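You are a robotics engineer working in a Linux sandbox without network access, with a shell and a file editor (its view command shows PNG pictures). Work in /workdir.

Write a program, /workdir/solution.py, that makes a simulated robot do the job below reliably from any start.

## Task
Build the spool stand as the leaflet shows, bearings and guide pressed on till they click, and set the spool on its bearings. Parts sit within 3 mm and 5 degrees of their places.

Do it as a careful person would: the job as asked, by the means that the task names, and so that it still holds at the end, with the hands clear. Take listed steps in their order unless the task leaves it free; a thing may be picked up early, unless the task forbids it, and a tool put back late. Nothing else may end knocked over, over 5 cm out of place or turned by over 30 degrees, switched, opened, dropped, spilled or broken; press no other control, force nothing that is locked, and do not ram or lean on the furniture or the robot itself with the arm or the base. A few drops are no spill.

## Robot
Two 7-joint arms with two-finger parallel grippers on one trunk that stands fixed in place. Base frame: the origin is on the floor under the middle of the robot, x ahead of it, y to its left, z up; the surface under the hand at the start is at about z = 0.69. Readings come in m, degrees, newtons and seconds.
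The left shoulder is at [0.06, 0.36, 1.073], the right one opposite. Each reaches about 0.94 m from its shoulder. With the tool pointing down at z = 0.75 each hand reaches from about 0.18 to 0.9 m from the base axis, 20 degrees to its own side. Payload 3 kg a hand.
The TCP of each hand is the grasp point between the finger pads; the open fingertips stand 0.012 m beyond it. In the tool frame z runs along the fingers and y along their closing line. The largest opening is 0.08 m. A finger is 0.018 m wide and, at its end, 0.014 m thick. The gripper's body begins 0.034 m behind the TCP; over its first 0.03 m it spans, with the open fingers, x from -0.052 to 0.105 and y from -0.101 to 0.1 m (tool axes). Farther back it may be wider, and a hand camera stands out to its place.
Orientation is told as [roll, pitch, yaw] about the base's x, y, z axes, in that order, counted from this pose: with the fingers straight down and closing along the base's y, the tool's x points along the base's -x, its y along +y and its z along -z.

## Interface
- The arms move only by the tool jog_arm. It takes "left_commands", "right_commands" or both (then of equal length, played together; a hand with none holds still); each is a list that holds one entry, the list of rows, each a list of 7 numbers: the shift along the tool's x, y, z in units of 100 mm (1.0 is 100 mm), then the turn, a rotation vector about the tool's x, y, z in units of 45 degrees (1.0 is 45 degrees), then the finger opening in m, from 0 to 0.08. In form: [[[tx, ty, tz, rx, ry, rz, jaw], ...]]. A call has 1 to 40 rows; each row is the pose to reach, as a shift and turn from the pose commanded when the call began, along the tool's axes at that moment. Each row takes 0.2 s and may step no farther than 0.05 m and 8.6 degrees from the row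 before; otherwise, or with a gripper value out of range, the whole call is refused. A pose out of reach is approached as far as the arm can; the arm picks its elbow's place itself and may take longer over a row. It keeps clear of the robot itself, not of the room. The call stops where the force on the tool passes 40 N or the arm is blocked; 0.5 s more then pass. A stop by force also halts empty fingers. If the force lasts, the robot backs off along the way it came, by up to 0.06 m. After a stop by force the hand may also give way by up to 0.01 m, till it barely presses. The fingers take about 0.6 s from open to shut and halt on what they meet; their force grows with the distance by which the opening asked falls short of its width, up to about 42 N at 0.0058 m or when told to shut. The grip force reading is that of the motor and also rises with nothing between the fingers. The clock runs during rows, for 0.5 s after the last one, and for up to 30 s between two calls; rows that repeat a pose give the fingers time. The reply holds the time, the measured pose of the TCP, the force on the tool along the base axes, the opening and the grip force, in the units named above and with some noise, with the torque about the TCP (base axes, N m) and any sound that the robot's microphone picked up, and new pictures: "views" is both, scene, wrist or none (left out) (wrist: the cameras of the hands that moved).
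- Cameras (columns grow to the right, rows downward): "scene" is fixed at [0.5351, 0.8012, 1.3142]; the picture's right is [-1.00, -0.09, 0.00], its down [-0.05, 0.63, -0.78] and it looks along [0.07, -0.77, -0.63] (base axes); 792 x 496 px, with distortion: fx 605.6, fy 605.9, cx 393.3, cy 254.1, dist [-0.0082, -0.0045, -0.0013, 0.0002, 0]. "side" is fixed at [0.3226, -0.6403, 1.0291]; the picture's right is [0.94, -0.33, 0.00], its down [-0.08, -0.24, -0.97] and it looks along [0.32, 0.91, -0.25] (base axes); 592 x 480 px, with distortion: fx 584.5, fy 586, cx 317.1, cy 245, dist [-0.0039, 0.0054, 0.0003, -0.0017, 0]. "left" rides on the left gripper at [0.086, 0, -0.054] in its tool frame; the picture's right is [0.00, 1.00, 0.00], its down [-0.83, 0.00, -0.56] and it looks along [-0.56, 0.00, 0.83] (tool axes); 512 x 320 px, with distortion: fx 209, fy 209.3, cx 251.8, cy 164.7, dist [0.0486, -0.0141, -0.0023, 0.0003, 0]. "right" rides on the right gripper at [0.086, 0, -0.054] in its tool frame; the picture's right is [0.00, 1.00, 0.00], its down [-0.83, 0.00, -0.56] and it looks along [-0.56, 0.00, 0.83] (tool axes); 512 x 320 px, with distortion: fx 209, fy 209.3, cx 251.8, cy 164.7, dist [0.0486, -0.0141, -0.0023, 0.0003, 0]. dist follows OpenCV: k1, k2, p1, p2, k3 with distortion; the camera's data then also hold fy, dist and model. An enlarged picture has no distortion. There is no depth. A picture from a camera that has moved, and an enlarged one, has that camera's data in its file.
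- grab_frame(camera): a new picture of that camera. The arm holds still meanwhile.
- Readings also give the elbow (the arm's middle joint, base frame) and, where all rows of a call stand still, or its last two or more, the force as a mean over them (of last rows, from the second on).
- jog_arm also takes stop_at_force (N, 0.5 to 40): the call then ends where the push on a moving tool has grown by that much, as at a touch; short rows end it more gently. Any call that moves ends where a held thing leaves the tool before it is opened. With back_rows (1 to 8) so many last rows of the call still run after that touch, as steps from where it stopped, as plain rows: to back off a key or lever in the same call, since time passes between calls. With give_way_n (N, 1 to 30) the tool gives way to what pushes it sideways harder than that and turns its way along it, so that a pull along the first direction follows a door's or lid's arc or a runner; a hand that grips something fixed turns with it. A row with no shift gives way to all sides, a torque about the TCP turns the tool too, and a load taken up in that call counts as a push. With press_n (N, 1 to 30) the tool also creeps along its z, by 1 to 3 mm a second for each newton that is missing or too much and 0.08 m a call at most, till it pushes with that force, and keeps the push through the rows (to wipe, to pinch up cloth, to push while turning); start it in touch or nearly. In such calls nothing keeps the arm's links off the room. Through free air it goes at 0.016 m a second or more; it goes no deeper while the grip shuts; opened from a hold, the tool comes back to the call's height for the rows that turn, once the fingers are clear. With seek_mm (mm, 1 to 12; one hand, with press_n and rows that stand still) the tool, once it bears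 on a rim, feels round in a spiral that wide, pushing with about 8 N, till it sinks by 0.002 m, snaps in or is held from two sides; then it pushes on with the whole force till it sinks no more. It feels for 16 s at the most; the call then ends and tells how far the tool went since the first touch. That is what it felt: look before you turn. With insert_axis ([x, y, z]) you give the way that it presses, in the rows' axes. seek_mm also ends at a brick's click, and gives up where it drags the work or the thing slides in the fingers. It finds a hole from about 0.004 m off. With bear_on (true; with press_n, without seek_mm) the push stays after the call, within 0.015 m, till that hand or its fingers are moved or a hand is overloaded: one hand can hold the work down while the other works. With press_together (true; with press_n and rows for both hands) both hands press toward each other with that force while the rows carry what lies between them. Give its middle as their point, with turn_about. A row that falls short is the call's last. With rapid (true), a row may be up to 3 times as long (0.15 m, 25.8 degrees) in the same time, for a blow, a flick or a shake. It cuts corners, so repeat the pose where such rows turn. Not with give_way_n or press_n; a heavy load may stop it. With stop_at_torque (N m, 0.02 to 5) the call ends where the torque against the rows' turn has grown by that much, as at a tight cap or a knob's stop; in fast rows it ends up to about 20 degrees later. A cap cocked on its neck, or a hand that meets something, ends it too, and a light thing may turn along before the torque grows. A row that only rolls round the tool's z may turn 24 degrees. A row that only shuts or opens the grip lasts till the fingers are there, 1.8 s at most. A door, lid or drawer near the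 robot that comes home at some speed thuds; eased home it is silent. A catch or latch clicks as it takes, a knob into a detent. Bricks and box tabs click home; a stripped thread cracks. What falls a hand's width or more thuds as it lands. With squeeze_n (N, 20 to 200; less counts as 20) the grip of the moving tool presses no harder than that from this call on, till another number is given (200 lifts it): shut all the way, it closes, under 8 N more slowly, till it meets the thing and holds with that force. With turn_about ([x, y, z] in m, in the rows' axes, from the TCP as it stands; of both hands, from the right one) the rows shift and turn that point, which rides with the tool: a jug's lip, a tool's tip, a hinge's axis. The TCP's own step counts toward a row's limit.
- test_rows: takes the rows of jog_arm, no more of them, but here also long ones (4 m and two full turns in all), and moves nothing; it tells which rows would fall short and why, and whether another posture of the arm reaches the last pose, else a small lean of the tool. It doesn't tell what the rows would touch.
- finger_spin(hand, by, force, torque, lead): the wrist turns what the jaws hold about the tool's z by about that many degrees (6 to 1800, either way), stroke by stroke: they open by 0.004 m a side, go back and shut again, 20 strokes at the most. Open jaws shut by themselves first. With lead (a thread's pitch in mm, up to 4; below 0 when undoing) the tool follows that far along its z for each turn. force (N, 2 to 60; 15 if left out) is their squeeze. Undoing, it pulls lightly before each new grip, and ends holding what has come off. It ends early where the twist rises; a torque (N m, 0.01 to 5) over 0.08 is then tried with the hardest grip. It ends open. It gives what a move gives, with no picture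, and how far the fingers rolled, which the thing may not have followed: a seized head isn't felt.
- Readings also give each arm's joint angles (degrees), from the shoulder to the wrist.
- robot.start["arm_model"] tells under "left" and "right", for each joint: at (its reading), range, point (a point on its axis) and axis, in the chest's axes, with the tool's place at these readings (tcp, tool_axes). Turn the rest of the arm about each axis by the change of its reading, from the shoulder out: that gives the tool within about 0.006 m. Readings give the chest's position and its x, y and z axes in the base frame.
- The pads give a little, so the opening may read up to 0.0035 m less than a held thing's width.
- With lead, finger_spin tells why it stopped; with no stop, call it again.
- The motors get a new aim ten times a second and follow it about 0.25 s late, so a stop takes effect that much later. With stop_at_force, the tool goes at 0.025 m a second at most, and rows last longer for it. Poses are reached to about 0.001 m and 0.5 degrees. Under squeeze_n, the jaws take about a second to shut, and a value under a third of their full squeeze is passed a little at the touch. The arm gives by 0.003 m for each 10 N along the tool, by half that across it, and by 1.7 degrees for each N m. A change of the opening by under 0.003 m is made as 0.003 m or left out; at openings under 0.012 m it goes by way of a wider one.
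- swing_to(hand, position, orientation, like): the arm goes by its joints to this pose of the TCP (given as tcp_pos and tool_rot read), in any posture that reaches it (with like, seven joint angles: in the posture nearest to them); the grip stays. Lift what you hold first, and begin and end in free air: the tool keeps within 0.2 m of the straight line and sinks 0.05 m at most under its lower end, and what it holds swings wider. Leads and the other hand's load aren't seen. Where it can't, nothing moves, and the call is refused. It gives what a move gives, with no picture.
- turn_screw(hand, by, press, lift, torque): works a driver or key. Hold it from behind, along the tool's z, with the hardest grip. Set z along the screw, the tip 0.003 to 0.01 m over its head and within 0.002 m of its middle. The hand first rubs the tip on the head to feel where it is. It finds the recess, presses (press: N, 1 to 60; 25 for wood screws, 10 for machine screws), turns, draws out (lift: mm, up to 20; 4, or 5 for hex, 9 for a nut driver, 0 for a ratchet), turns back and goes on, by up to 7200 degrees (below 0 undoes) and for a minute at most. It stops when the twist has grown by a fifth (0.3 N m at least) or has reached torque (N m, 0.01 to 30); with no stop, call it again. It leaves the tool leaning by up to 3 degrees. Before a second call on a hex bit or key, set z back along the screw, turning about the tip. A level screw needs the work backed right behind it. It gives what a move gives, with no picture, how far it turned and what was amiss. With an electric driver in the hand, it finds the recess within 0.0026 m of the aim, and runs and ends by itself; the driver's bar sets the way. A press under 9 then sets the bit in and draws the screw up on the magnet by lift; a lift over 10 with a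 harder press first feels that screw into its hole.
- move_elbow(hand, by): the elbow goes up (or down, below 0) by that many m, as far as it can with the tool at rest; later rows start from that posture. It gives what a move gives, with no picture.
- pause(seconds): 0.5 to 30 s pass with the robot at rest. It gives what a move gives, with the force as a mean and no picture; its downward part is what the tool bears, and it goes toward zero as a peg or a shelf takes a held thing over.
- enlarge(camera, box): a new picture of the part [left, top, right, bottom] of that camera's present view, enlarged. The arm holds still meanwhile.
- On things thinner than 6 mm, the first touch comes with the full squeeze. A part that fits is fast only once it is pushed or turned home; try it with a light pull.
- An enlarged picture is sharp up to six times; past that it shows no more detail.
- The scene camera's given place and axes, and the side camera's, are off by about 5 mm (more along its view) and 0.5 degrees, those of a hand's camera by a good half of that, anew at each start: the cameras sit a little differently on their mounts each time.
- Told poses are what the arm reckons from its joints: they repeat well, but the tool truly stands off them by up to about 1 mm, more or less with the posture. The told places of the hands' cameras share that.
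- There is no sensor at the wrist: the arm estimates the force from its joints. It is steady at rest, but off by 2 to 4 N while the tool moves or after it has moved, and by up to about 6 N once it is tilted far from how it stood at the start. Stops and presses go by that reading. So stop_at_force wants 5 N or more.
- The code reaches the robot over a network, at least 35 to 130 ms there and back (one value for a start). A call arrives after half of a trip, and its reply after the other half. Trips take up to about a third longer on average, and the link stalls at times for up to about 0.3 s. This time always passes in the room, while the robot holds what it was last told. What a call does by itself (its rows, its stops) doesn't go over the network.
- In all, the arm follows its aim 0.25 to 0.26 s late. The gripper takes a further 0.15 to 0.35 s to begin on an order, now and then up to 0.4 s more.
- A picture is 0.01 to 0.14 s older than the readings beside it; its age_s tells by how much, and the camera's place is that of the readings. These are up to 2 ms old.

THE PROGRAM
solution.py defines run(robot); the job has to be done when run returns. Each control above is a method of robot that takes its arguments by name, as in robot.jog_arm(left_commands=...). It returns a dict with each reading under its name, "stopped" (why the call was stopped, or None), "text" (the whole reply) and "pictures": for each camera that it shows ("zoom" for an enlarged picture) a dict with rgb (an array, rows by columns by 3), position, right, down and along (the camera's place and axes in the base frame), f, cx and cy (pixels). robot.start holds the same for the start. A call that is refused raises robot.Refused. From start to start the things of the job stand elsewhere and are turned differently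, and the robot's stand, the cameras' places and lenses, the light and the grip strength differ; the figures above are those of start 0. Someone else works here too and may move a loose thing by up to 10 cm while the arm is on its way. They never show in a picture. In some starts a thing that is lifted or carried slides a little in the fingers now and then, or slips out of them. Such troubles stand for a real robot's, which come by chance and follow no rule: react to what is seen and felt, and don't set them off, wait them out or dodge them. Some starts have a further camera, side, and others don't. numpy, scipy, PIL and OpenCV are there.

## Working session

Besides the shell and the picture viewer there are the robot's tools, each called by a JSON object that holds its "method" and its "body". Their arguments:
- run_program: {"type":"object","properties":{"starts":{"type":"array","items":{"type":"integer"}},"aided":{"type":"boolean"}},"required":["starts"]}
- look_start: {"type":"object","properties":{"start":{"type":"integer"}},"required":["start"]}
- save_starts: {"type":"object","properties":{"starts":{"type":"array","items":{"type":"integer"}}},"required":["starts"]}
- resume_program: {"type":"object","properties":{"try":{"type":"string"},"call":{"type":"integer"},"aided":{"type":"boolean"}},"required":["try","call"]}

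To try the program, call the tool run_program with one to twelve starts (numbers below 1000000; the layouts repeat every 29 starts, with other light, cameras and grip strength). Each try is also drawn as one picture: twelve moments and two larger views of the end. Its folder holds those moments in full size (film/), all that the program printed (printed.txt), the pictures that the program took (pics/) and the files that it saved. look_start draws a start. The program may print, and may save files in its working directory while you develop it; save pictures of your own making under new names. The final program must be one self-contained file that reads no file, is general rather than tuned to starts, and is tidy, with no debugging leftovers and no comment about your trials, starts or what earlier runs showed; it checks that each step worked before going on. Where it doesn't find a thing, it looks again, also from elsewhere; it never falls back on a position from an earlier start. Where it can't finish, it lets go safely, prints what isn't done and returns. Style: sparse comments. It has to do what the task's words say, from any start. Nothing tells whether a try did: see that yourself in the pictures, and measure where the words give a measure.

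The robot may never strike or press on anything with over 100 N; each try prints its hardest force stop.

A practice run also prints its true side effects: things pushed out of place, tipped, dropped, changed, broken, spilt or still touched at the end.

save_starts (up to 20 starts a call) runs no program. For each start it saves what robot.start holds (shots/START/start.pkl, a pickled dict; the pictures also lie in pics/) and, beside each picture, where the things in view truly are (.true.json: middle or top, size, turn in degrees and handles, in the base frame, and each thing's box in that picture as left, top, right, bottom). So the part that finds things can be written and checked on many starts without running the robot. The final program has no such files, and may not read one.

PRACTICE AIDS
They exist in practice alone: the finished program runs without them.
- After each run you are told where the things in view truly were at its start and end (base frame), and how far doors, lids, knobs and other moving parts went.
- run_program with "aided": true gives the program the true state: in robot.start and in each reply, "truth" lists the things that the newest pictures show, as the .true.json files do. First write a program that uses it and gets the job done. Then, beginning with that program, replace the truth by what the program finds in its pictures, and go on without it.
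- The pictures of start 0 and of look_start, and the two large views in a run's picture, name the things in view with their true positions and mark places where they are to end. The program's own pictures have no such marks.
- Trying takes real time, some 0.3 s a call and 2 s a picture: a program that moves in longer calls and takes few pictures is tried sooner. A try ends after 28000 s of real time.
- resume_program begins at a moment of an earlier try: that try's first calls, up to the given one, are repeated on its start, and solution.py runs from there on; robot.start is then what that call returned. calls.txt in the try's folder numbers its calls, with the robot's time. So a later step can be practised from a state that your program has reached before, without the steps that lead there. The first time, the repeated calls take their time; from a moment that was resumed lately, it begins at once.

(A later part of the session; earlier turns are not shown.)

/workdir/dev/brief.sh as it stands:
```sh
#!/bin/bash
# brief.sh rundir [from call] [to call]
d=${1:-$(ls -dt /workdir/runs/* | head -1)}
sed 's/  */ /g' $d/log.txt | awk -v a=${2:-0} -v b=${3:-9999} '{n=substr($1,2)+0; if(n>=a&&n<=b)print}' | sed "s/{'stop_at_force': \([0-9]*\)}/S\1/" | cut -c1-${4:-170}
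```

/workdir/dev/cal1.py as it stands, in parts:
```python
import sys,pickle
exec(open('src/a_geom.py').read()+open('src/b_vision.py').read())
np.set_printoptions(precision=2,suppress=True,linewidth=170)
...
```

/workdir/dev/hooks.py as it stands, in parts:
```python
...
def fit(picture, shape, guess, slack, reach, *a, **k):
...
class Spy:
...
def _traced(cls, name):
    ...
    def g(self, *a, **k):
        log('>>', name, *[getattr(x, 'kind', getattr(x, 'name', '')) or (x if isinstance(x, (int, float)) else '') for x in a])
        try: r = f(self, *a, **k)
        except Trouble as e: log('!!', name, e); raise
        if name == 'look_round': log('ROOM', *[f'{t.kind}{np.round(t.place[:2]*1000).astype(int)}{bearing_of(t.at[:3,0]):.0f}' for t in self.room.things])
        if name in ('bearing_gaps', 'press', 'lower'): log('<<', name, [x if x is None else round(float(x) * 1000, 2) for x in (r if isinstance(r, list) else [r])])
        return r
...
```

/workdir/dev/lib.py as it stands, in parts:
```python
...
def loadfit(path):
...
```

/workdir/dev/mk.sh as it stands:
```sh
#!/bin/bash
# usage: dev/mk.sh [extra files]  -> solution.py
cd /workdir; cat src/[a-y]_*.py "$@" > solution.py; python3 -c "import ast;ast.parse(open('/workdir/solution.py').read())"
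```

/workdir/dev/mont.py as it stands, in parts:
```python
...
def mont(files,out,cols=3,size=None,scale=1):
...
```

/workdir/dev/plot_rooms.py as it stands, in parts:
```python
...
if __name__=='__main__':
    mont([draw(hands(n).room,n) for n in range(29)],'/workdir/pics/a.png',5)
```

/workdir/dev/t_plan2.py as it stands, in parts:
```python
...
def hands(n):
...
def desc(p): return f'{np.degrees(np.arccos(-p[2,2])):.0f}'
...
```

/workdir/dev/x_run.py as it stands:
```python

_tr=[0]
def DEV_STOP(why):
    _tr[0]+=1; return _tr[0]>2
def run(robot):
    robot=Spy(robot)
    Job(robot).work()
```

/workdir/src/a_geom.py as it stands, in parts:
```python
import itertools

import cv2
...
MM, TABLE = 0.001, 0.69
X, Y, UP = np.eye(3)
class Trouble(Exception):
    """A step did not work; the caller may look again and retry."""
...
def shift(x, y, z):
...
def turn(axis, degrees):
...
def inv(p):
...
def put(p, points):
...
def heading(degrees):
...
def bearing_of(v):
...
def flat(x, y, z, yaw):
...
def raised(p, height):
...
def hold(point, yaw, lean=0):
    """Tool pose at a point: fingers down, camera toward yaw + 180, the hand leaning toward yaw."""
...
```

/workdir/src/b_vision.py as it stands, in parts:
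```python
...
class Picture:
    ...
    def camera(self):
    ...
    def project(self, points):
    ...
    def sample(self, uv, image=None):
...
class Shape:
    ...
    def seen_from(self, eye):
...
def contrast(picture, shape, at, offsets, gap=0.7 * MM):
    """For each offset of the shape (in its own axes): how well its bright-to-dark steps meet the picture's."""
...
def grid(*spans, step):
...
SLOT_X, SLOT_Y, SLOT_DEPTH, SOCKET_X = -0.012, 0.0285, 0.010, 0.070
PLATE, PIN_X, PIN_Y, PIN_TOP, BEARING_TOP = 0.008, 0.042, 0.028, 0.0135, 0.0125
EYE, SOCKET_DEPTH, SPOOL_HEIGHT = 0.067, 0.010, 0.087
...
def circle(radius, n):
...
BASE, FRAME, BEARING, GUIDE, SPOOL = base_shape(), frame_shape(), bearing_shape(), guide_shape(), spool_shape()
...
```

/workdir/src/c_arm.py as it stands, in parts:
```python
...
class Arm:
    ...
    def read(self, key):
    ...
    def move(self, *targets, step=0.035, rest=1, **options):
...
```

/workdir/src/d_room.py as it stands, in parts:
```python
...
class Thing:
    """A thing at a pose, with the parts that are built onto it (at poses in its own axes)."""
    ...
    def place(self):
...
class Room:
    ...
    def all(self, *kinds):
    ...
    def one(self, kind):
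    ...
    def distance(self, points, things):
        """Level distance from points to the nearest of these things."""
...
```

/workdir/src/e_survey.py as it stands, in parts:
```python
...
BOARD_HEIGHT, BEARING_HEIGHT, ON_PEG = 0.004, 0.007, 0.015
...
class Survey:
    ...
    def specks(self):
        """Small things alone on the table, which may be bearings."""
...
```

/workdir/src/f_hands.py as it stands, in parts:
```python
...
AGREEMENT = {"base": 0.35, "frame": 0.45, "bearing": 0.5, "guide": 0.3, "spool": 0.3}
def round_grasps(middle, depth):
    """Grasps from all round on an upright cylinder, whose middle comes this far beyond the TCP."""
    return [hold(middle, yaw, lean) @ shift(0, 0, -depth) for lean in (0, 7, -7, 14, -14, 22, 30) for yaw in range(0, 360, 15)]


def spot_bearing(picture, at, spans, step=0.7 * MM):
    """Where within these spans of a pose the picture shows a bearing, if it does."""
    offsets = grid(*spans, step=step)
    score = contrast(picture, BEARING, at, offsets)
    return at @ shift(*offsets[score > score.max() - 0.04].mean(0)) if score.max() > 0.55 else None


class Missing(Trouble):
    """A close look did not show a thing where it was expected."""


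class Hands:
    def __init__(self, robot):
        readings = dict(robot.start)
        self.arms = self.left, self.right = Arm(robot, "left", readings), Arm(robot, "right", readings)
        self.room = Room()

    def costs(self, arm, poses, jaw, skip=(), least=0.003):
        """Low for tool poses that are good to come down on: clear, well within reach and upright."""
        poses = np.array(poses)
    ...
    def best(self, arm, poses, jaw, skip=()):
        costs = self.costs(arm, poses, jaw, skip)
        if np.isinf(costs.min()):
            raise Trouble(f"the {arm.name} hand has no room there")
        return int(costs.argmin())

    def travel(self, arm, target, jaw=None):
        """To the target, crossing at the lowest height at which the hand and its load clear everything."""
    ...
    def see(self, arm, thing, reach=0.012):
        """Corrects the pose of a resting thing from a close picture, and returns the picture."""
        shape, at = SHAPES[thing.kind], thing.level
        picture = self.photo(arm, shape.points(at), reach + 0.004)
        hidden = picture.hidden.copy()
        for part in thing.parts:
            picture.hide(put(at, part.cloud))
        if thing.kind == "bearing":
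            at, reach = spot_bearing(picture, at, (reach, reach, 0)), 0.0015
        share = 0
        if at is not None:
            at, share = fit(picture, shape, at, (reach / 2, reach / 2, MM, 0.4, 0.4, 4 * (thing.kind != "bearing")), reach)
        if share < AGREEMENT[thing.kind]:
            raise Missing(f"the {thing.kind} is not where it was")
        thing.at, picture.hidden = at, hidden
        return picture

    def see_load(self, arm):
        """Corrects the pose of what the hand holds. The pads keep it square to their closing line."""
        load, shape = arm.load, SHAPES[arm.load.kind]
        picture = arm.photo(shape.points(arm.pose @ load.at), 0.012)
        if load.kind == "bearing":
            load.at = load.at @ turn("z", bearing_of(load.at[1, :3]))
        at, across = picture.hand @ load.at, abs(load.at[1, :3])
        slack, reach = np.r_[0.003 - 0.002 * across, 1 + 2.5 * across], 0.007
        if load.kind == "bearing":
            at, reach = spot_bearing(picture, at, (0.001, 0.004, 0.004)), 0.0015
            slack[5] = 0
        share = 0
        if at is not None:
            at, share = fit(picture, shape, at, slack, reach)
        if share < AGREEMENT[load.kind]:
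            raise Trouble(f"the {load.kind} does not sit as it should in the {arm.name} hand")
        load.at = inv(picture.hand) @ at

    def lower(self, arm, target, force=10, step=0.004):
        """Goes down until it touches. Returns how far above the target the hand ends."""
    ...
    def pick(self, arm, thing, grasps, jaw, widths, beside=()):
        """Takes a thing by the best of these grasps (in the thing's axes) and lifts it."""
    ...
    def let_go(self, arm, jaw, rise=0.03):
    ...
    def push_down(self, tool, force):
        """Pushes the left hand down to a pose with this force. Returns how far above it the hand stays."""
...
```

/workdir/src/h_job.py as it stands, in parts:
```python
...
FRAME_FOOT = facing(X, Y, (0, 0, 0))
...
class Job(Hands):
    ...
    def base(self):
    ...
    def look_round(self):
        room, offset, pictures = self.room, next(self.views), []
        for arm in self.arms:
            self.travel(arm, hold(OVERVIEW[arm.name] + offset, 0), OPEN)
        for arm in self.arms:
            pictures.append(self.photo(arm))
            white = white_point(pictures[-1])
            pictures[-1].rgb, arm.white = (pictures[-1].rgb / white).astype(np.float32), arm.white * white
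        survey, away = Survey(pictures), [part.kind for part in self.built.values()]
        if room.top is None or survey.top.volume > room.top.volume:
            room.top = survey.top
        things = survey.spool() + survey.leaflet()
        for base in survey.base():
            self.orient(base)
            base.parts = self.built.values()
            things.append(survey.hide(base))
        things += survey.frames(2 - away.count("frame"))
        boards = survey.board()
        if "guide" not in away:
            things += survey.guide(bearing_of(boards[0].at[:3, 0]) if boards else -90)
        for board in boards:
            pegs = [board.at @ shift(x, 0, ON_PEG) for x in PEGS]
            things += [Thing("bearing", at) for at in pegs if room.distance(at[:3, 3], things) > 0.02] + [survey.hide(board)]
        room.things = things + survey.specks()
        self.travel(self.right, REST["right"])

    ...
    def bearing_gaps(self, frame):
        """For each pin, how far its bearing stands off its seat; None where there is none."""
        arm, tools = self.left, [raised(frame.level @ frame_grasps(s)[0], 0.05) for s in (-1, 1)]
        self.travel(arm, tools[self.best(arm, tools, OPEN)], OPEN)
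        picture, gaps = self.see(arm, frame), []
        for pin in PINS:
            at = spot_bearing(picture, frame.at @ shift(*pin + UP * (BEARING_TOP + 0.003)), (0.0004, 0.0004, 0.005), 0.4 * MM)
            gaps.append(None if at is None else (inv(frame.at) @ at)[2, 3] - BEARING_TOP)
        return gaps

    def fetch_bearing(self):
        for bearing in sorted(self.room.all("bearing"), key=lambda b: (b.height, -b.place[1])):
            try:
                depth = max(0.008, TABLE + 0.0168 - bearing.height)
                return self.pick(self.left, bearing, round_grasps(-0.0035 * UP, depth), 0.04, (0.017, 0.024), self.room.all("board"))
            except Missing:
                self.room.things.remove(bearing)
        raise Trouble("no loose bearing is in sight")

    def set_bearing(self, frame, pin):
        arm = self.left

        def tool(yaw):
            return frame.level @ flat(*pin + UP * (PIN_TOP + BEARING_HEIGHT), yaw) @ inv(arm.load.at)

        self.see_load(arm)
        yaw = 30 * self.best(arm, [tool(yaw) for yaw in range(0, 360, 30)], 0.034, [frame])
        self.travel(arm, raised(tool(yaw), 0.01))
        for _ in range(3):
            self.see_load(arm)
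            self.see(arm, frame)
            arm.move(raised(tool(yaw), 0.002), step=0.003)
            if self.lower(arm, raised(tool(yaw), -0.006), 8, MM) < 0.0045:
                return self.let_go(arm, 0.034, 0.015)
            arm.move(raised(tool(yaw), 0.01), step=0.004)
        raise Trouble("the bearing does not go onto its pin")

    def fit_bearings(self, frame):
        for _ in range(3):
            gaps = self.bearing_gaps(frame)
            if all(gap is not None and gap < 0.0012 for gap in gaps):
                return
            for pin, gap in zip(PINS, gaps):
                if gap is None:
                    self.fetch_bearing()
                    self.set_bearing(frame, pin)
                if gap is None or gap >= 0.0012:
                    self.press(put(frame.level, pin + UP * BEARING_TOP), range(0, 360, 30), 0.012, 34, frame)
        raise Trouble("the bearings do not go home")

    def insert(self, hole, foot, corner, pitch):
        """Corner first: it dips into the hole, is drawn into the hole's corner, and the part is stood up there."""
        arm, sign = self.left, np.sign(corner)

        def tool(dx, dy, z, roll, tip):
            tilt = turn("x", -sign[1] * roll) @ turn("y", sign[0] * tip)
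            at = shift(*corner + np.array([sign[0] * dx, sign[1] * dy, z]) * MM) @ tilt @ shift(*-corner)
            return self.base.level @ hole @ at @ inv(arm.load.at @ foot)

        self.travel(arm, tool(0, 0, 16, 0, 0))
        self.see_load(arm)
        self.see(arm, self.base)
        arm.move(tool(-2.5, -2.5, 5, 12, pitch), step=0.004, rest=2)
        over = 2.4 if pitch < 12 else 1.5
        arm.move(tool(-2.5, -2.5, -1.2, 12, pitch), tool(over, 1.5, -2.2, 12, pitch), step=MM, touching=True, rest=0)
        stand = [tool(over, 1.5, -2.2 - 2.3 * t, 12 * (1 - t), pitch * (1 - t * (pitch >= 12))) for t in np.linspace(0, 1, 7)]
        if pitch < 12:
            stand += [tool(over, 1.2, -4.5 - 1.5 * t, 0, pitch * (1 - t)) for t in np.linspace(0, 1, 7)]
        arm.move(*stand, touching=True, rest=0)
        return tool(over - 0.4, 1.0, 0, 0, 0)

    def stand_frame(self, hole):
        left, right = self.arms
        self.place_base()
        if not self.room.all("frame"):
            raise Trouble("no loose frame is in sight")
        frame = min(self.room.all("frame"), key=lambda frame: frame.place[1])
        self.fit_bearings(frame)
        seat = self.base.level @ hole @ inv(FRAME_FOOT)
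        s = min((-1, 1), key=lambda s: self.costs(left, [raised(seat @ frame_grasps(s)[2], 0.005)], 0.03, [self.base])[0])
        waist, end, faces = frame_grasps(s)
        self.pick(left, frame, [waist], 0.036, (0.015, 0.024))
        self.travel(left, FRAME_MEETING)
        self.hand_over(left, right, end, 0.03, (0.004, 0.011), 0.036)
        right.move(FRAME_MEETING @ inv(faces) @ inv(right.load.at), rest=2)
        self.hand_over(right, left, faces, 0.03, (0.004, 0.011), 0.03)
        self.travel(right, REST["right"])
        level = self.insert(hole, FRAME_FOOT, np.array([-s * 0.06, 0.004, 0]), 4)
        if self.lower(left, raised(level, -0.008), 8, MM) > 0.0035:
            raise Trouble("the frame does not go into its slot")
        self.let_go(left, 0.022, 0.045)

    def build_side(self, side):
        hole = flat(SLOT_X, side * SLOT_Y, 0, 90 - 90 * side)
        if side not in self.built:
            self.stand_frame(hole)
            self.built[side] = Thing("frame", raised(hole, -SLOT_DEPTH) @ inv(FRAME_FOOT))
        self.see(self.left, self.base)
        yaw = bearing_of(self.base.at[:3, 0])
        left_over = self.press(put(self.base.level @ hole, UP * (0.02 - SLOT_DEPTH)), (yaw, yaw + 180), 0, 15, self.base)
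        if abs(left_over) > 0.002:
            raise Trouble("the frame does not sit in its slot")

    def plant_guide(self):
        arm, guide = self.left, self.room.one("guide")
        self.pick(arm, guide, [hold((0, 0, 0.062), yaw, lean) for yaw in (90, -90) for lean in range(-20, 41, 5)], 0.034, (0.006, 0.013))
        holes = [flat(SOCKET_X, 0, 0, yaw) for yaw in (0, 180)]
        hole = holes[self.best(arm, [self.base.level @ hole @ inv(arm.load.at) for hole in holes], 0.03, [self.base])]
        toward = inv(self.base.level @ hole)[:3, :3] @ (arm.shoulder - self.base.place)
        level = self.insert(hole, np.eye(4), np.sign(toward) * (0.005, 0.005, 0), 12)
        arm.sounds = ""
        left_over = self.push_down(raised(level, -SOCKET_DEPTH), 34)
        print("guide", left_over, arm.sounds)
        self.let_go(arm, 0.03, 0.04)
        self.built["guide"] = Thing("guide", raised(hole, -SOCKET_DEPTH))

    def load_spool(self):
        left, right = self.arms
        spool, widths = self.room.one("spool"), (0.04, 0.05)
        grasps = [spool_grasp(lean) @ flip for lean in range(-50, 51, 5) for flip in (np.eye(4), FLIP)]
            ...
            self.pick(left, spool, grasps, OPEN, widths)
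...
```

```bash
cd /workdir; cat > dev/sub.py <<'E'
def sub(p,a,b):
    p='/workdir/src/'+p; s=open(p).read(); assert a in s,(p,a); open(p,'w').write(s.replace(a,b))
def cut(p,a,b,new):
    p='/workdir/src/'+p; s=open(p).read(); i=s.index(a); j=s.index(b,i) if b else len(s); open(p,'w').write(s[:i]+new+s[j:])
E
cd dev; python3 - <<'E'
from sub import *
sub('a_geom.py','import itertools\n','import copy\nimport itertools\n')
cut('f_hands.py','def spot_bearing','class Missing','''def fit_bearing(picture, guess, spans, slack):
    """Like fit, after a search within these spans. Highlights are dulled, as only the dark seal's rims count."""
    offsets = grid(*spans, step=0.6 * MM)
    score = contrast(picture, BEARING, guess, offsets)
    if score.max() < 0.55:
        return guess, 0.0
    at, dull = guess @ shift(*offsets[score > score.max() - 0.04].mean(0)), copy.copy(picture)
    rings = np.concatenate([np.c_[circle(radius, 24), np.zeros(24)] for radius in (0.005, 0.0101)])
    dull.rgb = picture.rgb.clip(0, float(np.percentile(picture.sample(picture.project(put(at, rings))).mean(-1), 15)))
    dull.hidden = 0 * picture.hidden
    return fit(dull, BEARING, at, slack, 0.0015)


''')
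sub('f_hands.py','for lean in (0, 7, -7, 14, -14, 22, 30)','for lean in (0, 7, 14, 22, 30, 37)')
cut('f_hands.py','''        if thing.kind == "bearing":
            at, reach = spot''','''        if share < AGREEMENT[thing.kind]''','''        if thing.kind == "bearing":
            at, share = fit_bearing(picture, at, (reach, reach, 0), (0.002, 0.002, 0, 0, 0, 0))
        else:
            at, share = fit(picture, shape, at, (reach / 2, reach / 2, MM, 0.4, 0.4, 4), reach)
''')
cut('f_hands.py','''        if load.kind == "bearing":
            load.at = load.at @''','''        if share < AGREEMENT[load.kind]''','''        if load.kind == "bearing":
            at = picture.hand @ load.at @ turn("z", bearing_of(load.at[1, :3]))
            at, share = fit_bearing(picture, at, (0.0006, 0.006, 0.006), (MM, 0.003, 0.003, 4, 0, 0))
        else:
            across = abs(load.at[1, :3])
            at, share = fit(picture, shape, picture.hand @ load.at, np.r_[0.003 - 0.002 * across, 1 + 2.5 * across], 0.007)
''')
cut('h_job.py','            at = spot_bearing(picture','        return gaps','''            seat = frame.at @ shift(*pin + UP * BEARING_TOP)
            at, share = fit_bearing(picture, raised(seat, 0.003), (0, 0, 0.005), (0.0002, 0.0002, 0.002, 0, 0, 0))
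            gaps.append(at[2, 3] - seat[2, 3] if share > 0.3 else None)
''')
cut('h_job.py','    def fetch_bearing','    def fit_bearings','''    def fetch_bearing(self):
        for bearing in sorted(self.room.all("bearing"), key=lambda b: (-b.height, -b.place[1])):
            grasps = round_grasps(-0.0035 * UP, max(0.008, TABLE + 0.0168 - bearing.height))
            try:
                return self.pick(self.left, bearing, grasps, 0.04, (0.017, 0.024), self.room.all("board"))
            except NoRoom:
                continue
            except Missing:
                self.room.things.remove(bearing)
        raise Trouble("no loose bearing is to be had")

    def set_bearing(self, frame, pin):
        """After a miss it tries further along the camera's view, where the picture tells least."""
        arm = self.left

        def tool(yaw, height, along=0):
            at = frame.level @ flat(*pin + UP * (PIN_TOP + BEARING_HEIGHT + height), yaw) @ inv(arm.load.at)
            return shift(*heading(bearing_of(at[:3, 0])) * along) @ at

        yaw = 30 * self.best(arm, [tool(yaw, 0) for yaw in range(0, 360, 30)], 0.034, [frame])
        self.travel(arm, tool(yaw, 0.012))
        for along in (0, 0.0012, -0.0012, 0.0024, -0.0024):
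            self.see_load(arm)
            self.see(arm, frame)
            arm.move(tool(yaw, 0.002, along), step=0.003)
            if self.lower(arm, tool(yaw, -0.006, along), 8, MM) < 0.003:
                return self.let_go(arm, 0.034, 0.015)
            arm.move(tool(yaw, 0.012), step=0.004)
        raise Trouble("the bearing does not go onto its pin")

''')
sub('f_hands.py','''            at = picture.hand @ load.at @ turn("z", bearing_of(load.at[1, :3]))
            at, share = fit_bearing(picture, at, (0.0006, 0.006, 0.006), (MM, 0.003, 0.003, 4, 0, 0))
''','''            square = turn("z", bearing_of(load.at[1, :3]))
            at, share = fit_bearing(picture, picture.hand @ load.at @ square, (0.0006, 0.006, 0.006), (MM, 0.003, 0.003, 4, 0, 0))
            at = at @ inv(square)
''')
sub('f_hands.py','''class Hands:''','''class NoRoom(Trouble):
    """A hand cannot get at a place."""


class Hands:''')
sub('f_hands.py','raise Trouble(f"the {arm.name} hand has no room there")','raise NoRoom(f"the {arm.name} hand has no room there")')
sub('h_job.py','room.things = things + survey.specks()','room.things = things + [speck for speck in survey.specks() if room.distance(speck.place, things) > 0.01]')
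E
cat > t_x.py <<'E'
from t_plan2 import *
for n in range(29):
    H=hands(n); room=H.room; L=H.left; out=[]
    for f in room.all('frame','base'): room.things.remove(f)
    for b in room.all('bearing'):
        ps=[b.at@g for g in round_grasps((0,0,-0.0035),0.008)]; c=H.costs(L,ps,0.04,[b,room.one('board')]); out.append(f'{desc(ps[c.argmin()])}/{c.min():.0f}'); room.things.remove(b)
    print(n,*out[1:],end=' | ')
E
python3 t_x.py; cd ..; dev/mk.sh dev/hooks.py dev/x_run.py
```

```text
0 0/0 0/0 37/38 | 1 0/0 0/0 30/32 | 2 0/1 0/1 30/35 | 3 0/0 0/0 30/35 | 4 0/0 0/0 30/35 | 5 0/0 0/0 30/35 | 6 0/0 0/0 37/38 | 7 0/0 0/0 30/33 | 8 0/1 0/1 37/38 | 9 0/0 0/0 37/38 | 10 0/0 0/0 30/32 | 11 0/0 0/0 30/34 | 12 0/0 0/0 37/42 | 13 0/0 0/0 30/34 | 14 0/1 0/1 30/34 | 15 0/1 0/6 30/33 | 16 0/1 0/1 37/38 | 17 0/1 0/1 30/34 | 18 0/1 0/0 30/34 | 19 0/0 0/0 37/38 | 20 0/0 0/0 37/38 | 21 0/1 0/1 30/37 | 22 0/1 0/1 30/35 | 23 0/1 0/0 37/38 | 24 0/1 0/0 30/33 | 25 0/0 0/0 30/32 | 26 0/0 0/0 37/39 | 27 0/0 0/0 30/34 | 28 0/0 0/0 37/38 | 
```

{"method": "run_program", "body": {"starts": [1], "aided": true}}

```text
start 1: the program ran to its end; ended at 640 s after 280 calls; force stops 0; side effects: none; picture: runs/024_start1/film.png
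truly, at the start (base frame, m): stand base middle [0.752, 0.034, 0.698], turned 53.0 degrees; side frame middle [0.581, 0.32, 0.699], turned 69.0 degrees; side frame middle [0.739, 0.278, 0.699], turned 94.0 degrees; sample spool middle [0.763, -0.164, 0.766], turned -19.0 degrees; ball bearing middle [0.555, 0.164, 0.705], turned -86.0 degrees; ball bearing middle [0.558, 0.111, 0.705], turned -86.0 degrees; ball bearing middle [0.561, 0.058, 0.705], turned -86.0 degrees; ball bearing middle [0.565, 0.005, 0.705], turned -86.0 degrees; filament guide middle [0.568, -0.048, 0.733], turned -86.0 degrees; spool cradle middle [0.763, -0.164, 0.698], turned -19.0 degrees; peg board middle [0.561, 0.058, 0.699], turned -86.0 degrees
truly, at the end (base frame, m): stand base middle [0.693, 0.224, 0.698], turned 62.0 degrees; side frame middle [0.667, 0.225, 0.721], turned 62.0 degrees; side frame middle [0.709, 0.202, 0.721], turned -118.0 degrees; sample spool middle [0.688, 0.213, 0.793], turned 62.0 degrees; ball bearing middle [0.651, 0.186, 0.724], turned -119.0 degrees; ball bearing middle [0.691, 0.26, 0.724], turned -119.0 degrees; ball bearing middle [0.725, 0.241, 0.724], turned 62.0 degrees; ball bearing middle [0.685, 0.167, 0.724], turned 59.0 degrees; filament guide middle [0.829, 0.249, 0.695], turned 122.0 degrees
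the first frame: the frame slipped out of the left hand
guide 0.005574543658364465 
spool 0.00020275101289857645
```

```bash
cd /workdir; grep -n -B7 -A3 'slipped' runs/024_start1/log.txt | sed 's/  */ /g' | cut -c1-260 | head -24; n=$(grep 'plant_guide' runs/024_start1/log.txt | head -1 | tr -d '[' | cut -d']' -f1); dev/brief.sh runs/024_start1 $n 9999 200
```

```text
33-[20] >> lower left 
34-[21] jog l t=35.8 [737.8 235.6 711.5] [0.1 0.2 3.7] F [ 0.5 -0.2 1.2] w 0.0357 q [ 2 87 16] {'stop_at_force': 10} 
35-[21] << lower [-0.5]
36-[22] jog l t=37.4 [737.8 235.6 711.6] [0.1 0.2 3.7] F [ 0.6 -0.3 1.2] w 0.0067 q [ 2 87 16] 
37-[23] jog l t=39.4 [737.9 235.7 741.7] [0. 0.3 3.7] F [ 0.8 0.6 -3. ] w 0.0067 q [ 3 89 16] 
38-[23] >> set_down left 
39-[24] jog l t=42.6 [727.5 418.6 736.1] [ 0. 0.4 15.1] F [-0.3 1.1 0.3] w 0.0 q [ 0 94 10] stopped in row 12 (left hand): the held thing left the tool; the commanded pose is now the measured one
40:[24] !! set_down the frame slipped out of the left hand
41:[24] !! park the frame slipped out of the left hand
42:[24] !! place_base the frame slipped out of the left hand
43:[24] !! build_side the frame slipped out of the left hand
44-[24] >> recover
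45-[25] jog l t=44.0 [727.6 418.4 736.1] [ 0. 0.4 15.1] F [0. 0.8 0.1] w 0.012 q [ 0 94 10] 
46-[26] jog l t=45.7 [727.5 418.2 796.2] [ 0. 0.3 15.1] F [ 0.7 0.9 -2.1] w 0.012 q [ 0 97 10] 
[249] jog l t=564.4 [711.9 200.6 757.8] [ 0.3 -0.2 61.6] F [-0.2 1.3 -0.6] w 0.0 q [-6 95 71] 
[249] << press [0.4]
[249] >> plant_guide
[249] >> pick left guide 0.034 
[250] jog l t=565.3 [711.9 200.5 757.6] [ 0.3 -0.2 61.6] F [ 0. 1.2 -0.5] w 0.0 q [-6 95 71] 
[251] jog l t=570.3 [567.1 -43.6 800.8] [-0.1 -0.1 3.9] F [-0.2 0.8 -0.7] w 0.034 q [ 6 104 46] 
[252] fit98 teal share 0.73 [569.58 -47.71 692.89] rpy[ 0.26 0.05 -86.61] moved [ 3.81 1.32 -1.11] [ 0.26 0.05 -0.61]
[253] jog l t=571.5 [569.1 -47.2 792.9] [-0.1 -0.1 3.4] F [0.4 1.3 0.8] w 0.034 q [ 6 102 46] 
[253] >> lower left 
[254] jog l t=574.3 [568.9 -47.5 755.2] [-0.1 -0.1 3.4] F [-0.6 1.2 1.1] w 0.034 q [ 5 101 46] S10 
[254] << lower [-0.8]
[255] jog l t=575.9 [568.9 -47.5 755.1] [-0.1 -0.1 3.4] F [-0.7 1.3 1.2] w 0.0099 q [ 5 101 46] 
[256] jog l t=578.0 [568.8 -47.1 784.7] [-0.1 -0.1 3.4] F [ 0.2 0.7 -1.9] w 0.0099 q [ 6 102 46] 
[256] >> insert 12
[257] jog l t=583.5 [725.3 286.4 782.4] [ 0.2 -0.2 -28.4] F [ 0.9 1. -0.6] w 0.0099 q [ 8 97 -16] 
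[257] >> see_load left
[258] fit99 teal share 0.77 [726.17 286.1 719.63] rpy[ -1.48 0.22 -118.3 ] moved [-0.09 0.11 -1.67] [-1.59 -0.06 0.07]
[259] fit100 blue share 0.99 [693. 223.9 706.03] rpy[-0.02 0.04 61.7 ] moved [-0.25 0.14 0.03] [-0.02 0.04 0.03]
[260] jog l t=585.8 [709.2 282.9 772.6] [ 11.9 -13.6 -28.6] F [ 0. -0.9 -1. ] w 0.0099 q [ -4 112 -1] 
[261] jog l t=589.1 [705. 281. 765.9] [ 12.2 -13.8 -28.7] F [3. 1.2 2.6] w 0.0099 q [ -5 113 0] 
[262] jog l t=591.1 [721.2 285.8 767.3] [ 0.3 -1.5 -28.4] F [-3.7 1.5 6.5] w 0.0099 q [ 10 99 -14] 
[262] >> lower left 34 0.001
[263] jog l t=596.4 [728.2 283.8 764.3] [ 0.2 -2.3 -28.5] F [-1.9 3.1 3.9] w 0.0099 q [ 10 97 -14] S34 stopped in row 23 (left hand): touch
[263] << lower [23.17]
[264] jog l t=598.9 [728.2 283.7 764.3] [ 0.2 -2.3 -28.5] F [-0.1 2.5 -0.3] w 0.0298 q [ 10 97 -14] HEARD {'heard': 'thud'} heard: thud
[265] jog l t=600.7 [728.5 284.5 803.9] [ 0.2 -2.3 -28.5] F [ 0.9 0.1 -1.5] w 0.0298 q [ 11 99 -15] 
[265] >> load_spool
[265] >> pick left spool 0.08 
[266] jog l t=601.7 [728.5 284.3 803.7] [ 0.2 -2.3 -28.5] F [ 1. 0. -1.3] w 0.0298 q [ 11 99 -15] 
[267] jog l t=608.7 [ 750.9 -159.3 866.1] [ 0.1 -30.1 -17.8] F [0.5 2.3 1.4] w 0.0796 q [-1 57 33] 
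[268] fit101 purple share 0.98 [ 763.32 -164.12 765.51] rpy[ 0.18 -0.01 -19.11] moved [-0.08 -0.27 -0.49] [ 0.18 -0.01 -1.16]
[269] jog l t=609.9 [ 751.1 -159.3 858.6] [ 0.1 -30.1 -19.1] F [0.1 0.8 0.2] w 0.0796 q [ 0 57 31] 
[269] >> lower left 
[270] jog l t=612.7 [ 751.1 -159.3 818.8] [ 0.1 -30.1 -19.1] F [0.8 0.3 1.4] w 0.0796 q [-1 54 32] S10 
[270] << lower [0.64]
[271] jog l t=614.6 [ 751.1 -159.5 818.9] [ 0.2 -30.2 -19.2] F [ 0.5 -0.1 1.5] w 0.046 q [-1 54 32] 
[272] jog l t=616.4 [ 750.7 -158.5 848.1] [ 0.2 -30.1 -19.2] F [ 0.8 -0.1 -3.4] w 0.046 q [ 0 57 31] 
[273] jog l t=623.0 [614.6 270. 894.2] [ 0.1 -0.1 61.7] F [ 0.9 0. -3.2] w 0.046 q [-13 124 66] 
[274] fit102 blue share 1.00 [693. 224.47 706. ] rpy[ 0. -0.03 61.66] moved [ 0.5 0.27 -0. ] [ 0. -0.03 -0.04]
[274] >> see_load left
[275] fit103 purple share 0.57 [607.32 256.51 841.65] rpy[-0.01 32.2 61.85] moved [-0.06 0.36 -0.27] [-0.1 2.2 0.1]
[276] jog l t=626.0 [693.6 225.7 874.8] [ 0. -2.4 61.4] F [ 1.3 1. -3.7] w 0.046 q [-12 105 70] 
[276] >> lower left 8 0.002
[277] jog l t=630.3 [694. 225.5 846.3] [ 0.1 -2.4 61.4] F [ 0.4 0.5 -2.3] w 0.046 q [-11 105 70] S8 stopped in row 18 (left hand): touch
[277] << lower [5.2]
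[278] jog l t=631.9 [694.1 225.5 846.3] [ 0.1 -2.4 61.4] F [0.6 1. 0.1] w 0.08 q [-11 105 70] 
[279] jog l t=634.0 [693.7 225.8 906.5] [ 0. -2.4 61.4] F [-0.3 0.6 -1. ] w 0.08 q [-12 105 70] 
[280] jog l t=639.5 [449.1 500. 998.7] [-0.1 -0.2 0.3] F [ 0.8 -0.4 -0.1] w 0.08 q [-23 149 -12] 
```

```bash
cd /workdir/dev; cat > t_x.py <<'E'
from lib import *
ims=[]
for k in (98,99):
    (p,),guess,slack,reach,at=loadfit(f'../runs/024_start1/fit{k:03d}.pkl'); Z=2
    im=cv2.resize(p.rgb[:,:,::-1].clip(0,255).astype(np.uint8),None,fx=Z,fy=Z,interpolation=cv2.INTER_CUBIC)
    for a,c in((at,(0,255,0)),(guess,(0,0,255))):
        pt=GUIDE.seen_from(put(inv(a),p.camera[:3,3]))[0]
        for u in p.project(put(a,pt)): cv2.circle(im,tuple(np.round((u+.5)*Z-.5).astype(int)),1,c,-1)
    ims.append(im[:,250:800]); print(p.f)
mont(ims,'/workdir/pics/a.png',3)
E
python3 t_x.py
```

```text
494.6
367.4
```

View /workdir/pics/a.png

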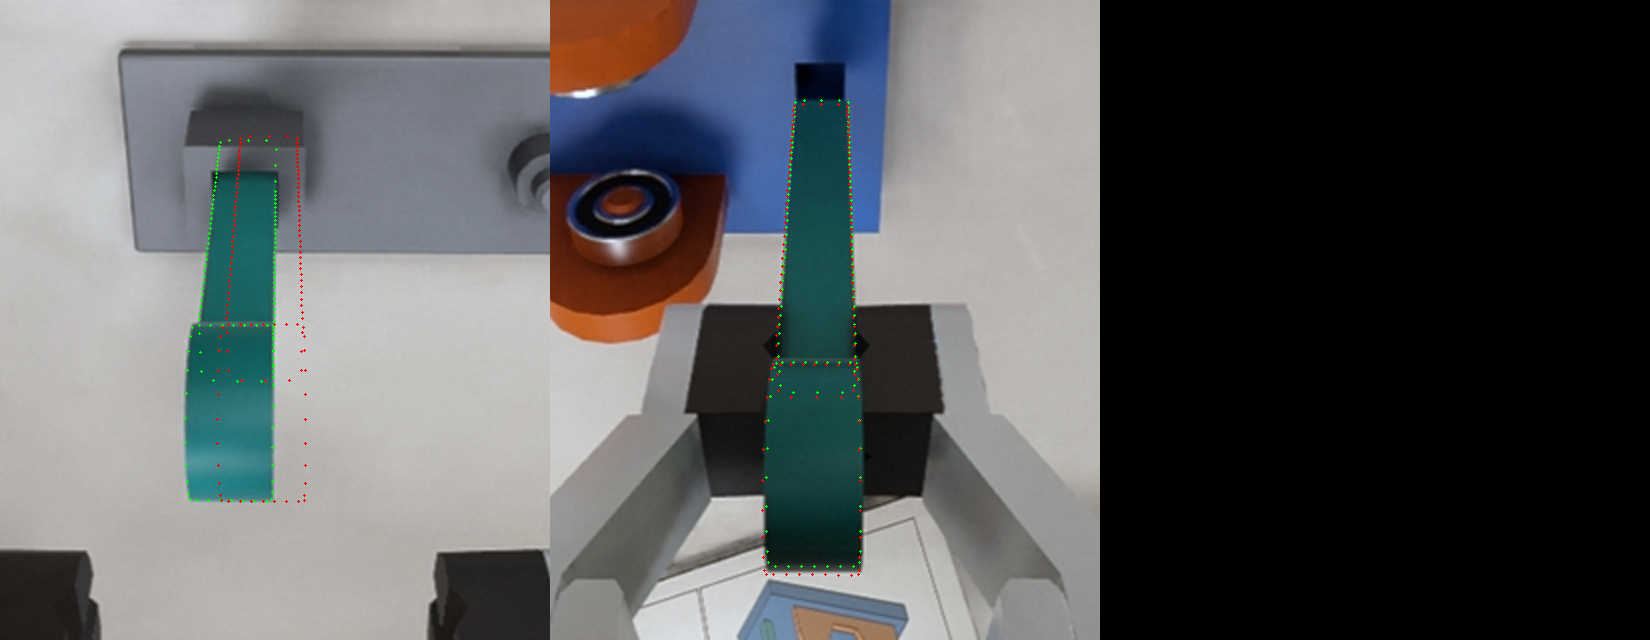

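```bash
cd /workdir/dev; python3 - <<'E'
from sub import *
sub('f_hands.py','(reach / 2, reach / 2, MM, 0.4, 0.4, 4), reach)','(reach / 2, reach / 2, MM * (thing.kind != "guide"), 0.4, 0.4, 4), reach)')
cut('h_job.py','    def insert(self','    def stand_frame','''    def insert(self, hole, foot, corner, pitch, beyond):
        """Corner first: it dips into the hole and is drawn beyond the hole's corner, where the part is stood up.

        Returns how deep the part then goes under a light push."""
        arm, sign = self.left, np.sign(corner)

        def tool(dx, dy, z, roll=0, tip=0):
            tilt = turn("x", -sign[1] * roll) @ turn("y", sign[0] * tip)
            at = shift(*corner + np.array([sign[0] * dx, sign[1] * dy, z]) * MM) @ tilt @ shift(*-corner)
            return self.base.level @ hole @ at @ inv(arm.load.at @ foot)

        arm.move(tool(-2.5, -2.5, 5, 12, pitch), step=0.004, rest=2)
        path = [tool(-2.5, -2.5, -1.3, 12, pitch)]
        for t in np.linspace(0, 1, 7):
            path.append(tool(*beyond, -2.2 - 2.3 * t, 12 * (1 - t), min(pitch, max(4, 12 * (1 - t)))))
        path += [tool(*beyond, -4.5 - 1.5 * t, 0, 4 * (1 - t)) for t in np.linspace(0, 1, 4)]
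        arm.move(*path, step=MM, touching=True, rest=0)
        return 0.008 - self.lower(arm, tool(beyond[0] - 0.5, beyond[1] - 0.5, -8), 8, MM)

''')
cut('h_job.py','        level = self.insert(hole, FRAME_FOOT','    def build_side','''        for _ in range(3):
            self.travel(left, self.base.level @ raised(hole, 0.016) @ inv(left.load.at @ FRAME_FOOT))
            self.see_load(left)
            self.see(left, self.base)
            if self.insert(hole, FRAME_FOOT, np.array([-s * 0.06, 0.004, 0]), 4, (2.4, 1.5)) > 0.0045:
                return self.let_go(left, 0.022, 0.045)
        raise Trouble("the frame does not go into its slot")

''')
cut('h_job.py','    def plant_guide','    def load_spool','''    def feel_foot(self, beside):
        """The camera sees the held guide edge-on; a touch on the base tells how far along that view its foot is."""
        arm = self.left
        self.travel(arm, self.base.level @ raised(beside, 0.016) @ inv(arm.load.at))
        self.see_load(arm)
        self.see(arm, self.base)
        tool = self.base.level @ beside @ inv(arm.load.at)
        arm.move(raised(tool, 0.006), step=0.004)
        longer = self.lower(arm, raised(tool, -0.008), 6, MM) - 0.008
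        view = arm.load.place - arm.mount[:3, 3]
        arm.load.at = shift(*view * longer / -(tool[2, :3] @ view)) @ arm.load.at
        arm.move(raised(arm.aim, 0.006), step=0.004, rest=0, touching=True)

    def plant_guide(self):
        arm = self.left
        if not arm.load:
            grasps = [hold((0, 0, 0.062), yaw, lean) for yaw in (90, -90) for lean in range(0, 41, 5)]
            self.pick(arm, self.room.one("guide"), grasps, 0.034, (0.006, 0.013))
        holes = [flat(SOCKET_X, 0, 0, yaw) for yaw in (0, 180)]
        hole = holes[self.best(arm, [self.base.level @ hole @ inv(arm.load.at) for hole in holes], 0.03, [self.base])]
        toward = np.sign(inv(self.base.level @ hole)[:3, :3] @ (arm.shoulder - self.base.place))
        for _ in range(4):
            self.feel_foot(hole @ shift(0, -0.016 * toward[1], 0))
            depth = self.insert(hole, np.eye(4), toward * (0.005, 0.005, 0), 12, (1.6, 1.6))
            print("depth", depth)
            if depth > 0.0025:
                break
        else:
            raise Trouble("the guide does not go into its socket")
        arm.sounds = ""
        left_over = self.push_down(raised(arm.aim, depth - SOCKET_DEPTH), 34)
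        print("guide", left_over, arm.sounds)
        self.let_go(arm, 0.03, 0.04)
        self.built["guide"] = Thing("guide", raised(hole, -SOCKET_DEPTH))

''')
s=open('hooks.py').read()
s=s.replace('''        try: r = f(self, *a, **k)
''','''        if name in _SAVE: save_state(self)
        try: r = f(self, *a, **k)
''')
s+='''
_SAVE = 'park place_base bearing_gaps set_bearing build_side plant_guide load_spool hand_over recover feel_foot insert look_round'.split()
def _dump(t): return t and (t.kind, t.at, t.height)
def _undump(d):
    if d: t = Thing(*d[:2]); t.height = d[2]; return t
def save_state(j):
    pics = {a.name: dict(j.left.robot.start['pictures'][a.name], rgb=np.zeros((320, 512, 1), np.uint8)) for a in j.arms}
    for p in pics.values(): p['rgb'] = None
    pickle.dump(dict(pics=pics, top=j.room.top, things=[_dump(t) for t in j.room.things], built={k: _dump(t) for k, t in j.built.items()}, readings={k: v for k, v in j.left.readings.items() if k not in ('pictures', 'truth')},
        arms=[dict(mount=a.mount, white=a.white, aim=a.aim, jaw=a.jaw, held=getattr(a, 'held', 0), load=_dump(a.load)) for a in j.arms]), open(f'state{_calls[0]:03d}.pkl', 'wb'))
def restore(robot, run, call):
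    st = pickle.load(open(f'/workdir/runs/{run}/state{call:03d}.pkl', 'rb')); robot = Spy(robot); _calls[0] = call
    robot.start = {**st['readings'], **robot.start, 'pictures': {k: dict(p, rgb=np.zeros((320, 512, 3))) for k, p in st['pics'].items()}}
    j = Job(robot); j.room.top = st['top']; j.room.things = [_undump(t) for t in st['things']]; j.built.update({k: _undump(t) for k, t in st['built'].items()})
    for b in j.room.all('base'): b.parts = j.built.values()
    for a, d in zip(j.arms, st['arms']): a.__dict__.update(d, load=_undump(d['load']))
    return j
for _name in ['feel_foot']: _traced(Job, _name)
'''
open('hooks.py','w').write(s)
E
cd ..; dev/mk.sh dev/hooks.py dev/x_run.py
```

```text
(no output)
```

{"method": "run_program", "body": {"starts": [0,2], "aided": true}}

```text
start 0: the program ran to its end; ended at 494 s after 226 calls; force stops 0; side effects: none; picture: runs/025_start0/film.png
truly, at the start (base frame, m): stand base middle [0.706, 0.13, 0.698], turned -111.0 degrees; side frame middle [0.541, 0.195, 0.699], turned -16.0 degrees; side frame middle [0.603, 0.361, 0.699], turned 157.0 degrees; sample spool middle [0.668, -0.139, 0.766], turned -11.0 degrees; ball bearing middle [0.527, 0.108, 0.705], turned -82.0 degrees; ball bearing middle [0.534, 0.056, 0.705], turned -82.0 degrees; ball bearing middle [0.541, 0.003, 0.705], turned -82.0 degrees; ball bearing middle [0.548, -0.049, 0.705], turned -82.0 degrees; filament guide middle [0.555, -0.102, 0.733], turned -82.0 degrees; spool cradle middle [0.668, -0.139, 0.698], turned -11.0 degrees; peg board middle [0.541, 0.003, 0.699], turned -82.0 degrees
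truly, at the end (base frame, m): stand base middle [0.683, 0.135, 0.698], turned -115.0 degrees; side frame middle [0.721, 0.501, 0.699], turned 14.0 degrees; side frame middle [0.709, 0.136, 0.721], turned -115.0 degrees; sample spool middle [0.668, -0.139, 0.766], turned -11.0 degrees; ball bearing middle [0.723, 0.176, 0.724], turned 65.0 degrees; ball bearing middle [0.688, 0.099, 0.724], turned 65.0 degrees; ball bearing middle [0.68, 0.494, 0.703], turned -16.0 degrees; ball bearing middle [0.642, 0.639, 0.693], turned -81.0 degrees; filament guide middle [0.557, -0.101, 0.733], turned -82.0 degrees; peg board middle [0.542, 0.004, 0.699], turned -82.0 degrees; spool cradle middle [0.668, -0.139, 0.698], turned -11.0 degrees; leaflet middle [0.969, 0.079, 0.823], turned -97.0 degrees; roller middle [0.765, -0.539, 0.749], turned -90.0 degrees
truly, parts that move: spare teaching panel stop button slides from 0 (shut) to 5 (open) mm: 0 at the start, 0 to 0 on the way, 0 at the end
the second frame: the fingers touched something on their way to the bearing
the second frame: the bearing does not sit as it should in the left hand
the second frame: no loose bearing is to be had

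start 2: the program ran to its end; ended at 538 s after 219 calls; force stops 0; side effects: none; picture: runs/025_start2/film.png
truly, at the start (base frame, m): stand base middle [0.767, -0.094, 0.698], turned 90.0 degrees; side frame middle [0.576, 0.258, 0.699], turned -101.0 degrees; side frame middle [0.79, 0.088, 0.699], turned 58.0 degrees; sample spool middle [0.756, -0.287, 0.766], turned 10.0 degrees; ball bearing middle [0.575, -0.001, 0.705], turned -97.0 degrees; ball bearing middle [0.568, -0.053, 0.705], turned -97.0 degrees; ball bearing middle [0.561, -0.106, 0.705], turned -97.0 degrees; ball bearing middle [0.555, -0.158, 0.705], turned -97.0 degrees; filament guide middle [0.548, -0.211, 0.733], turned -97.0 degrees; peg board middle [0.561, -0.106, 0.699], turned -97.0 degrees; spool cradle middle [0.756, -0.287, 0.698], turned 10.0 degrees
truly, at the end (base frame, m): stand base middle [0.656, 0.135, 0.698], turned 120.0 degrees; side frame middle [0.641, 0.113, 0.721], turned 120.0 degrees; side frame middle [0.66, 0.607, 0.699], turned 104.0 degrees; sample spool middle [0.756, -0.287, 0.766], turned 10.0 degrees; ball bearing middle [0.666, 0.078, 0.724], turned 120.0 degrees; ball bearing middle [0.624, 0.151, 0.724], turned 120.0 degrees; ball bearing middle [0.667, 0.565, 0.703], turned -18.0 degrees; ball bearing middle [0.555, -0.158, 0.705], turned -97.0 degrees; filament guide middle [0.548, -0.211, 0.733], turned -97.0 degrees; peg board middle [0.561, -0.106, 0.699], turned -97.0 degrees; spool cradle middle [0.756, -0.287, 0.698], turned 10.0 degrees; leaflet middle [0.986, -0.047, 0.823], turned -82.0 degrees
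the second frame: the left arm fell short
the second frame: the left arm fell short
the second frame: no loose bearing is to be had
```

```bash
cd /workdir; grep -h -B14 -m1 '!!' runs/025_start0/log.txt | sed 's/  */ /g' | cut -c1-200; echo; grep -A45 '!! pick the fingers' runs/025_start0/log.txt | grep -v -E 'fit[0-9]+ (purple|blue|orange)' | tail -22| sed 's/  */ /g' | cut -c1-200; echo; grep '!!' runs/025_start2/log.txt | head -20; grep -h -B8 -m1 '!!' runs/025_start2/log.txt | sed 's/  */ /g' | cut -c1-260
```

```text
[165] >> lower left 34 0.001
[166] jog l t=352.4 [681.3 493.1 718.6] [ 0.2 0.4 -150.1] F [-1. 0.2 3.1] w 0.0119 q [ 16 102 -146] HEARD {'heard': 'snap'} {'stop_at_force': 34} heard: snap | stopped in row 29 (left hand): touch
[166] << lower [17.7]
[167] jog l t=353.9 [676.8 492.5 747.2] [ 0. -0.1 -150.1] F [-1.8 -0.4 -0.6] w 0.0119 q [ 17 105 -147] 
[167] << press [0.1]
[167] >> fetch_bearing
[167] >> pick left bearing 0.04 
[168] jog l t=355.0 [676.9 492.6 747.3] [ 0. -0.1 -150. ] F [-1.8 -0.5 -0.6] w 0.0119 q [ 17 105 -147] 
[169] jog l t=362.4 [547.1 -44.5 738.9] [ -0.3 -0.1 -81.9] F [-1. 0.6 -1. ] w 0.04 q [ 6 104 -36] 
[170] fit52 None share 0.97 [547.49 -50.59 709. ] rpy[ 0. 0. -82.] moved [-0.14 0.06 0. ] [0. 0. 0.]
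[171] jog l t=363.6 [547.5 -50.4 731.2] [ -0.3 -0.1 -81.9] F [-0.9 1.3 -0.1] w 0.04 q [ 6 103 -36] 
[171] >> lower left 
[172] jog l t=365.1 [548.3 -51.4 726.9] [ 0.1 -0.4 -82. ] F [-0.5 0. 1.2] w 0.04 q [ 6 103 -35] {'stop_at_force': 10} stopped in row 5 (left hand): touch
[172] << lower [13.4]
[172] !! pick the fingers touched something on their way to the bearing

[183] ROOM spool[ 665 -140]-12 cradle[ 665 -140]-12 leaflet[872 100]-8 base[684 135]-115 frame[728 476]14 guide[ 552 -100]-84 bearing[529 109]-84 bearing[534 57]-84 bearing[540 4]-84 bearing[546 -49]-
[183] >> build_side -1
[183] >> place_base
[183] >> park frame
[183] >> bearing_gaps frame
[184] jog l t=397.5 [723.7 487. 754.8] [ 0.1 0. 14.1] F [-1.2 0.7 -0.4] w 0.08 q [-11 94 -5] 
[185] fit64 None share 1.00 [680.38 493.45 704.53] rpy[-0.09 -0.25 14.09] moved [ 0.22 0.2 -0.37] [0. 0. 0.]
[185] << bearing_gaps [-1.57, None]
[185] >> fetch_bearing
[185] >> pick left bearing 0.04 
[186] jog l t=398.6 [723.7 487. 754.7] [ 0.1 0. 14.1] F [-1.1 0.6 -0.4] w 0.08 q [-11 94 -5] 
[187] jog l t=404.8 [529.8 108.8 738.5] [ 0. 0.3 -38.9] F [-1.3 0.1 0. ] w 0.04 q [ 0 127 -11] 
[188] !! pick the bearing is not where it was
[188] >> pick left bearing 0.04 
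[189] jog l t=406.9 [535.7 56.4 738.4] [ 0. 0.3 -38.9] F [ 0.6 0.3 -0.2] w 0.04 q [ 0 120 -6] 
[190] !! pick the bearing is not where it was
[190] >> pick left bearing 0.04 
[191] jog l t=409.0 [541.1 4.1 738.1] [ 0. 0.4 -38.9] F [-0.4 -0.3 0.1] w 0.04 q [ 0 112 -2] 
[192] !! pick the bearing is not where it was
[192] >> pick left bearing 0.04 
[193] jog l t=415.6 [543.9 -42.9 747.9] [ -3.3 36.4 118.7] F [-2. -0.1 0. ] w 0.04 q [ 56 113 76] 
[194] jog l t=417.0 [543.8 -44.9 738.2] [ 0. 36.5 125.9] F [-2.4 -0.5 0.5] w 0.04 q [ 53 113 86] 

[183] !! lower the left arm fell short
[183] !! press the left arm fell short
[183] !! build_side the left arm fell short
[188] !! look_round the left arm fell short
[188] !! recover the left arm fell short
[213] !! pick the bearing is not where it was
[215] !! pick the bearing is not where it was
[217] !! pick the bearing is not where it was
[219] !! pick the bearing is not where it was
[219] !! fetch_bearing no loose bearing is to be had
[219] !! build_side no loose bearing is to be had
[178] jog l t=431.3 [667.3 570. 712.6] [ 0. -0.3 -45.3] F [-0.1 -2.7 1.1] w 0.0343 q [ 16 100 -49] 
[179] jog l t=432.6 [667.1 570.1 727.7] [ 0. -0.3 -45.3] F [ 0.4 -3.8 0.2] w 0.0343 q [ 17 101 -49] 
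[179] >> press 0.012 34 frame
[180] jog l t=433.5 [667. 569.8 734. ] [ -0.1 -0.3 -45.3] F [ 1.3 -2.8 -0.1] w 0.0343 q [ 17 101 -49] 
[181] jog l t=436.1 [668. 568.4 749.3] [ 0. -0.1 -30. ] F [ 0.1 -2.9 0.2] w 0.0123 q [ 15 102 -36] 
[182] jog l t=437.7 [668.1 568.4 730.1] [ -0.1 -0.1 -30. ] F [ 0.5 -2.3 3.1] w 0.0123 q [ 14 101 -36] 
[182] >> lower left 34 0.001
[183] jog l t=444.4 [670.5 569.4 717.7] [ 0.4 -0.3 -29.9] F [-7.9 -4.9 33.5] w 0.0123 q [ 13 100 -36] HEARD {'heard': 'snap'} {'stop_at_force': 34} heard: snap
[183] !! lower the left arm fell short
```

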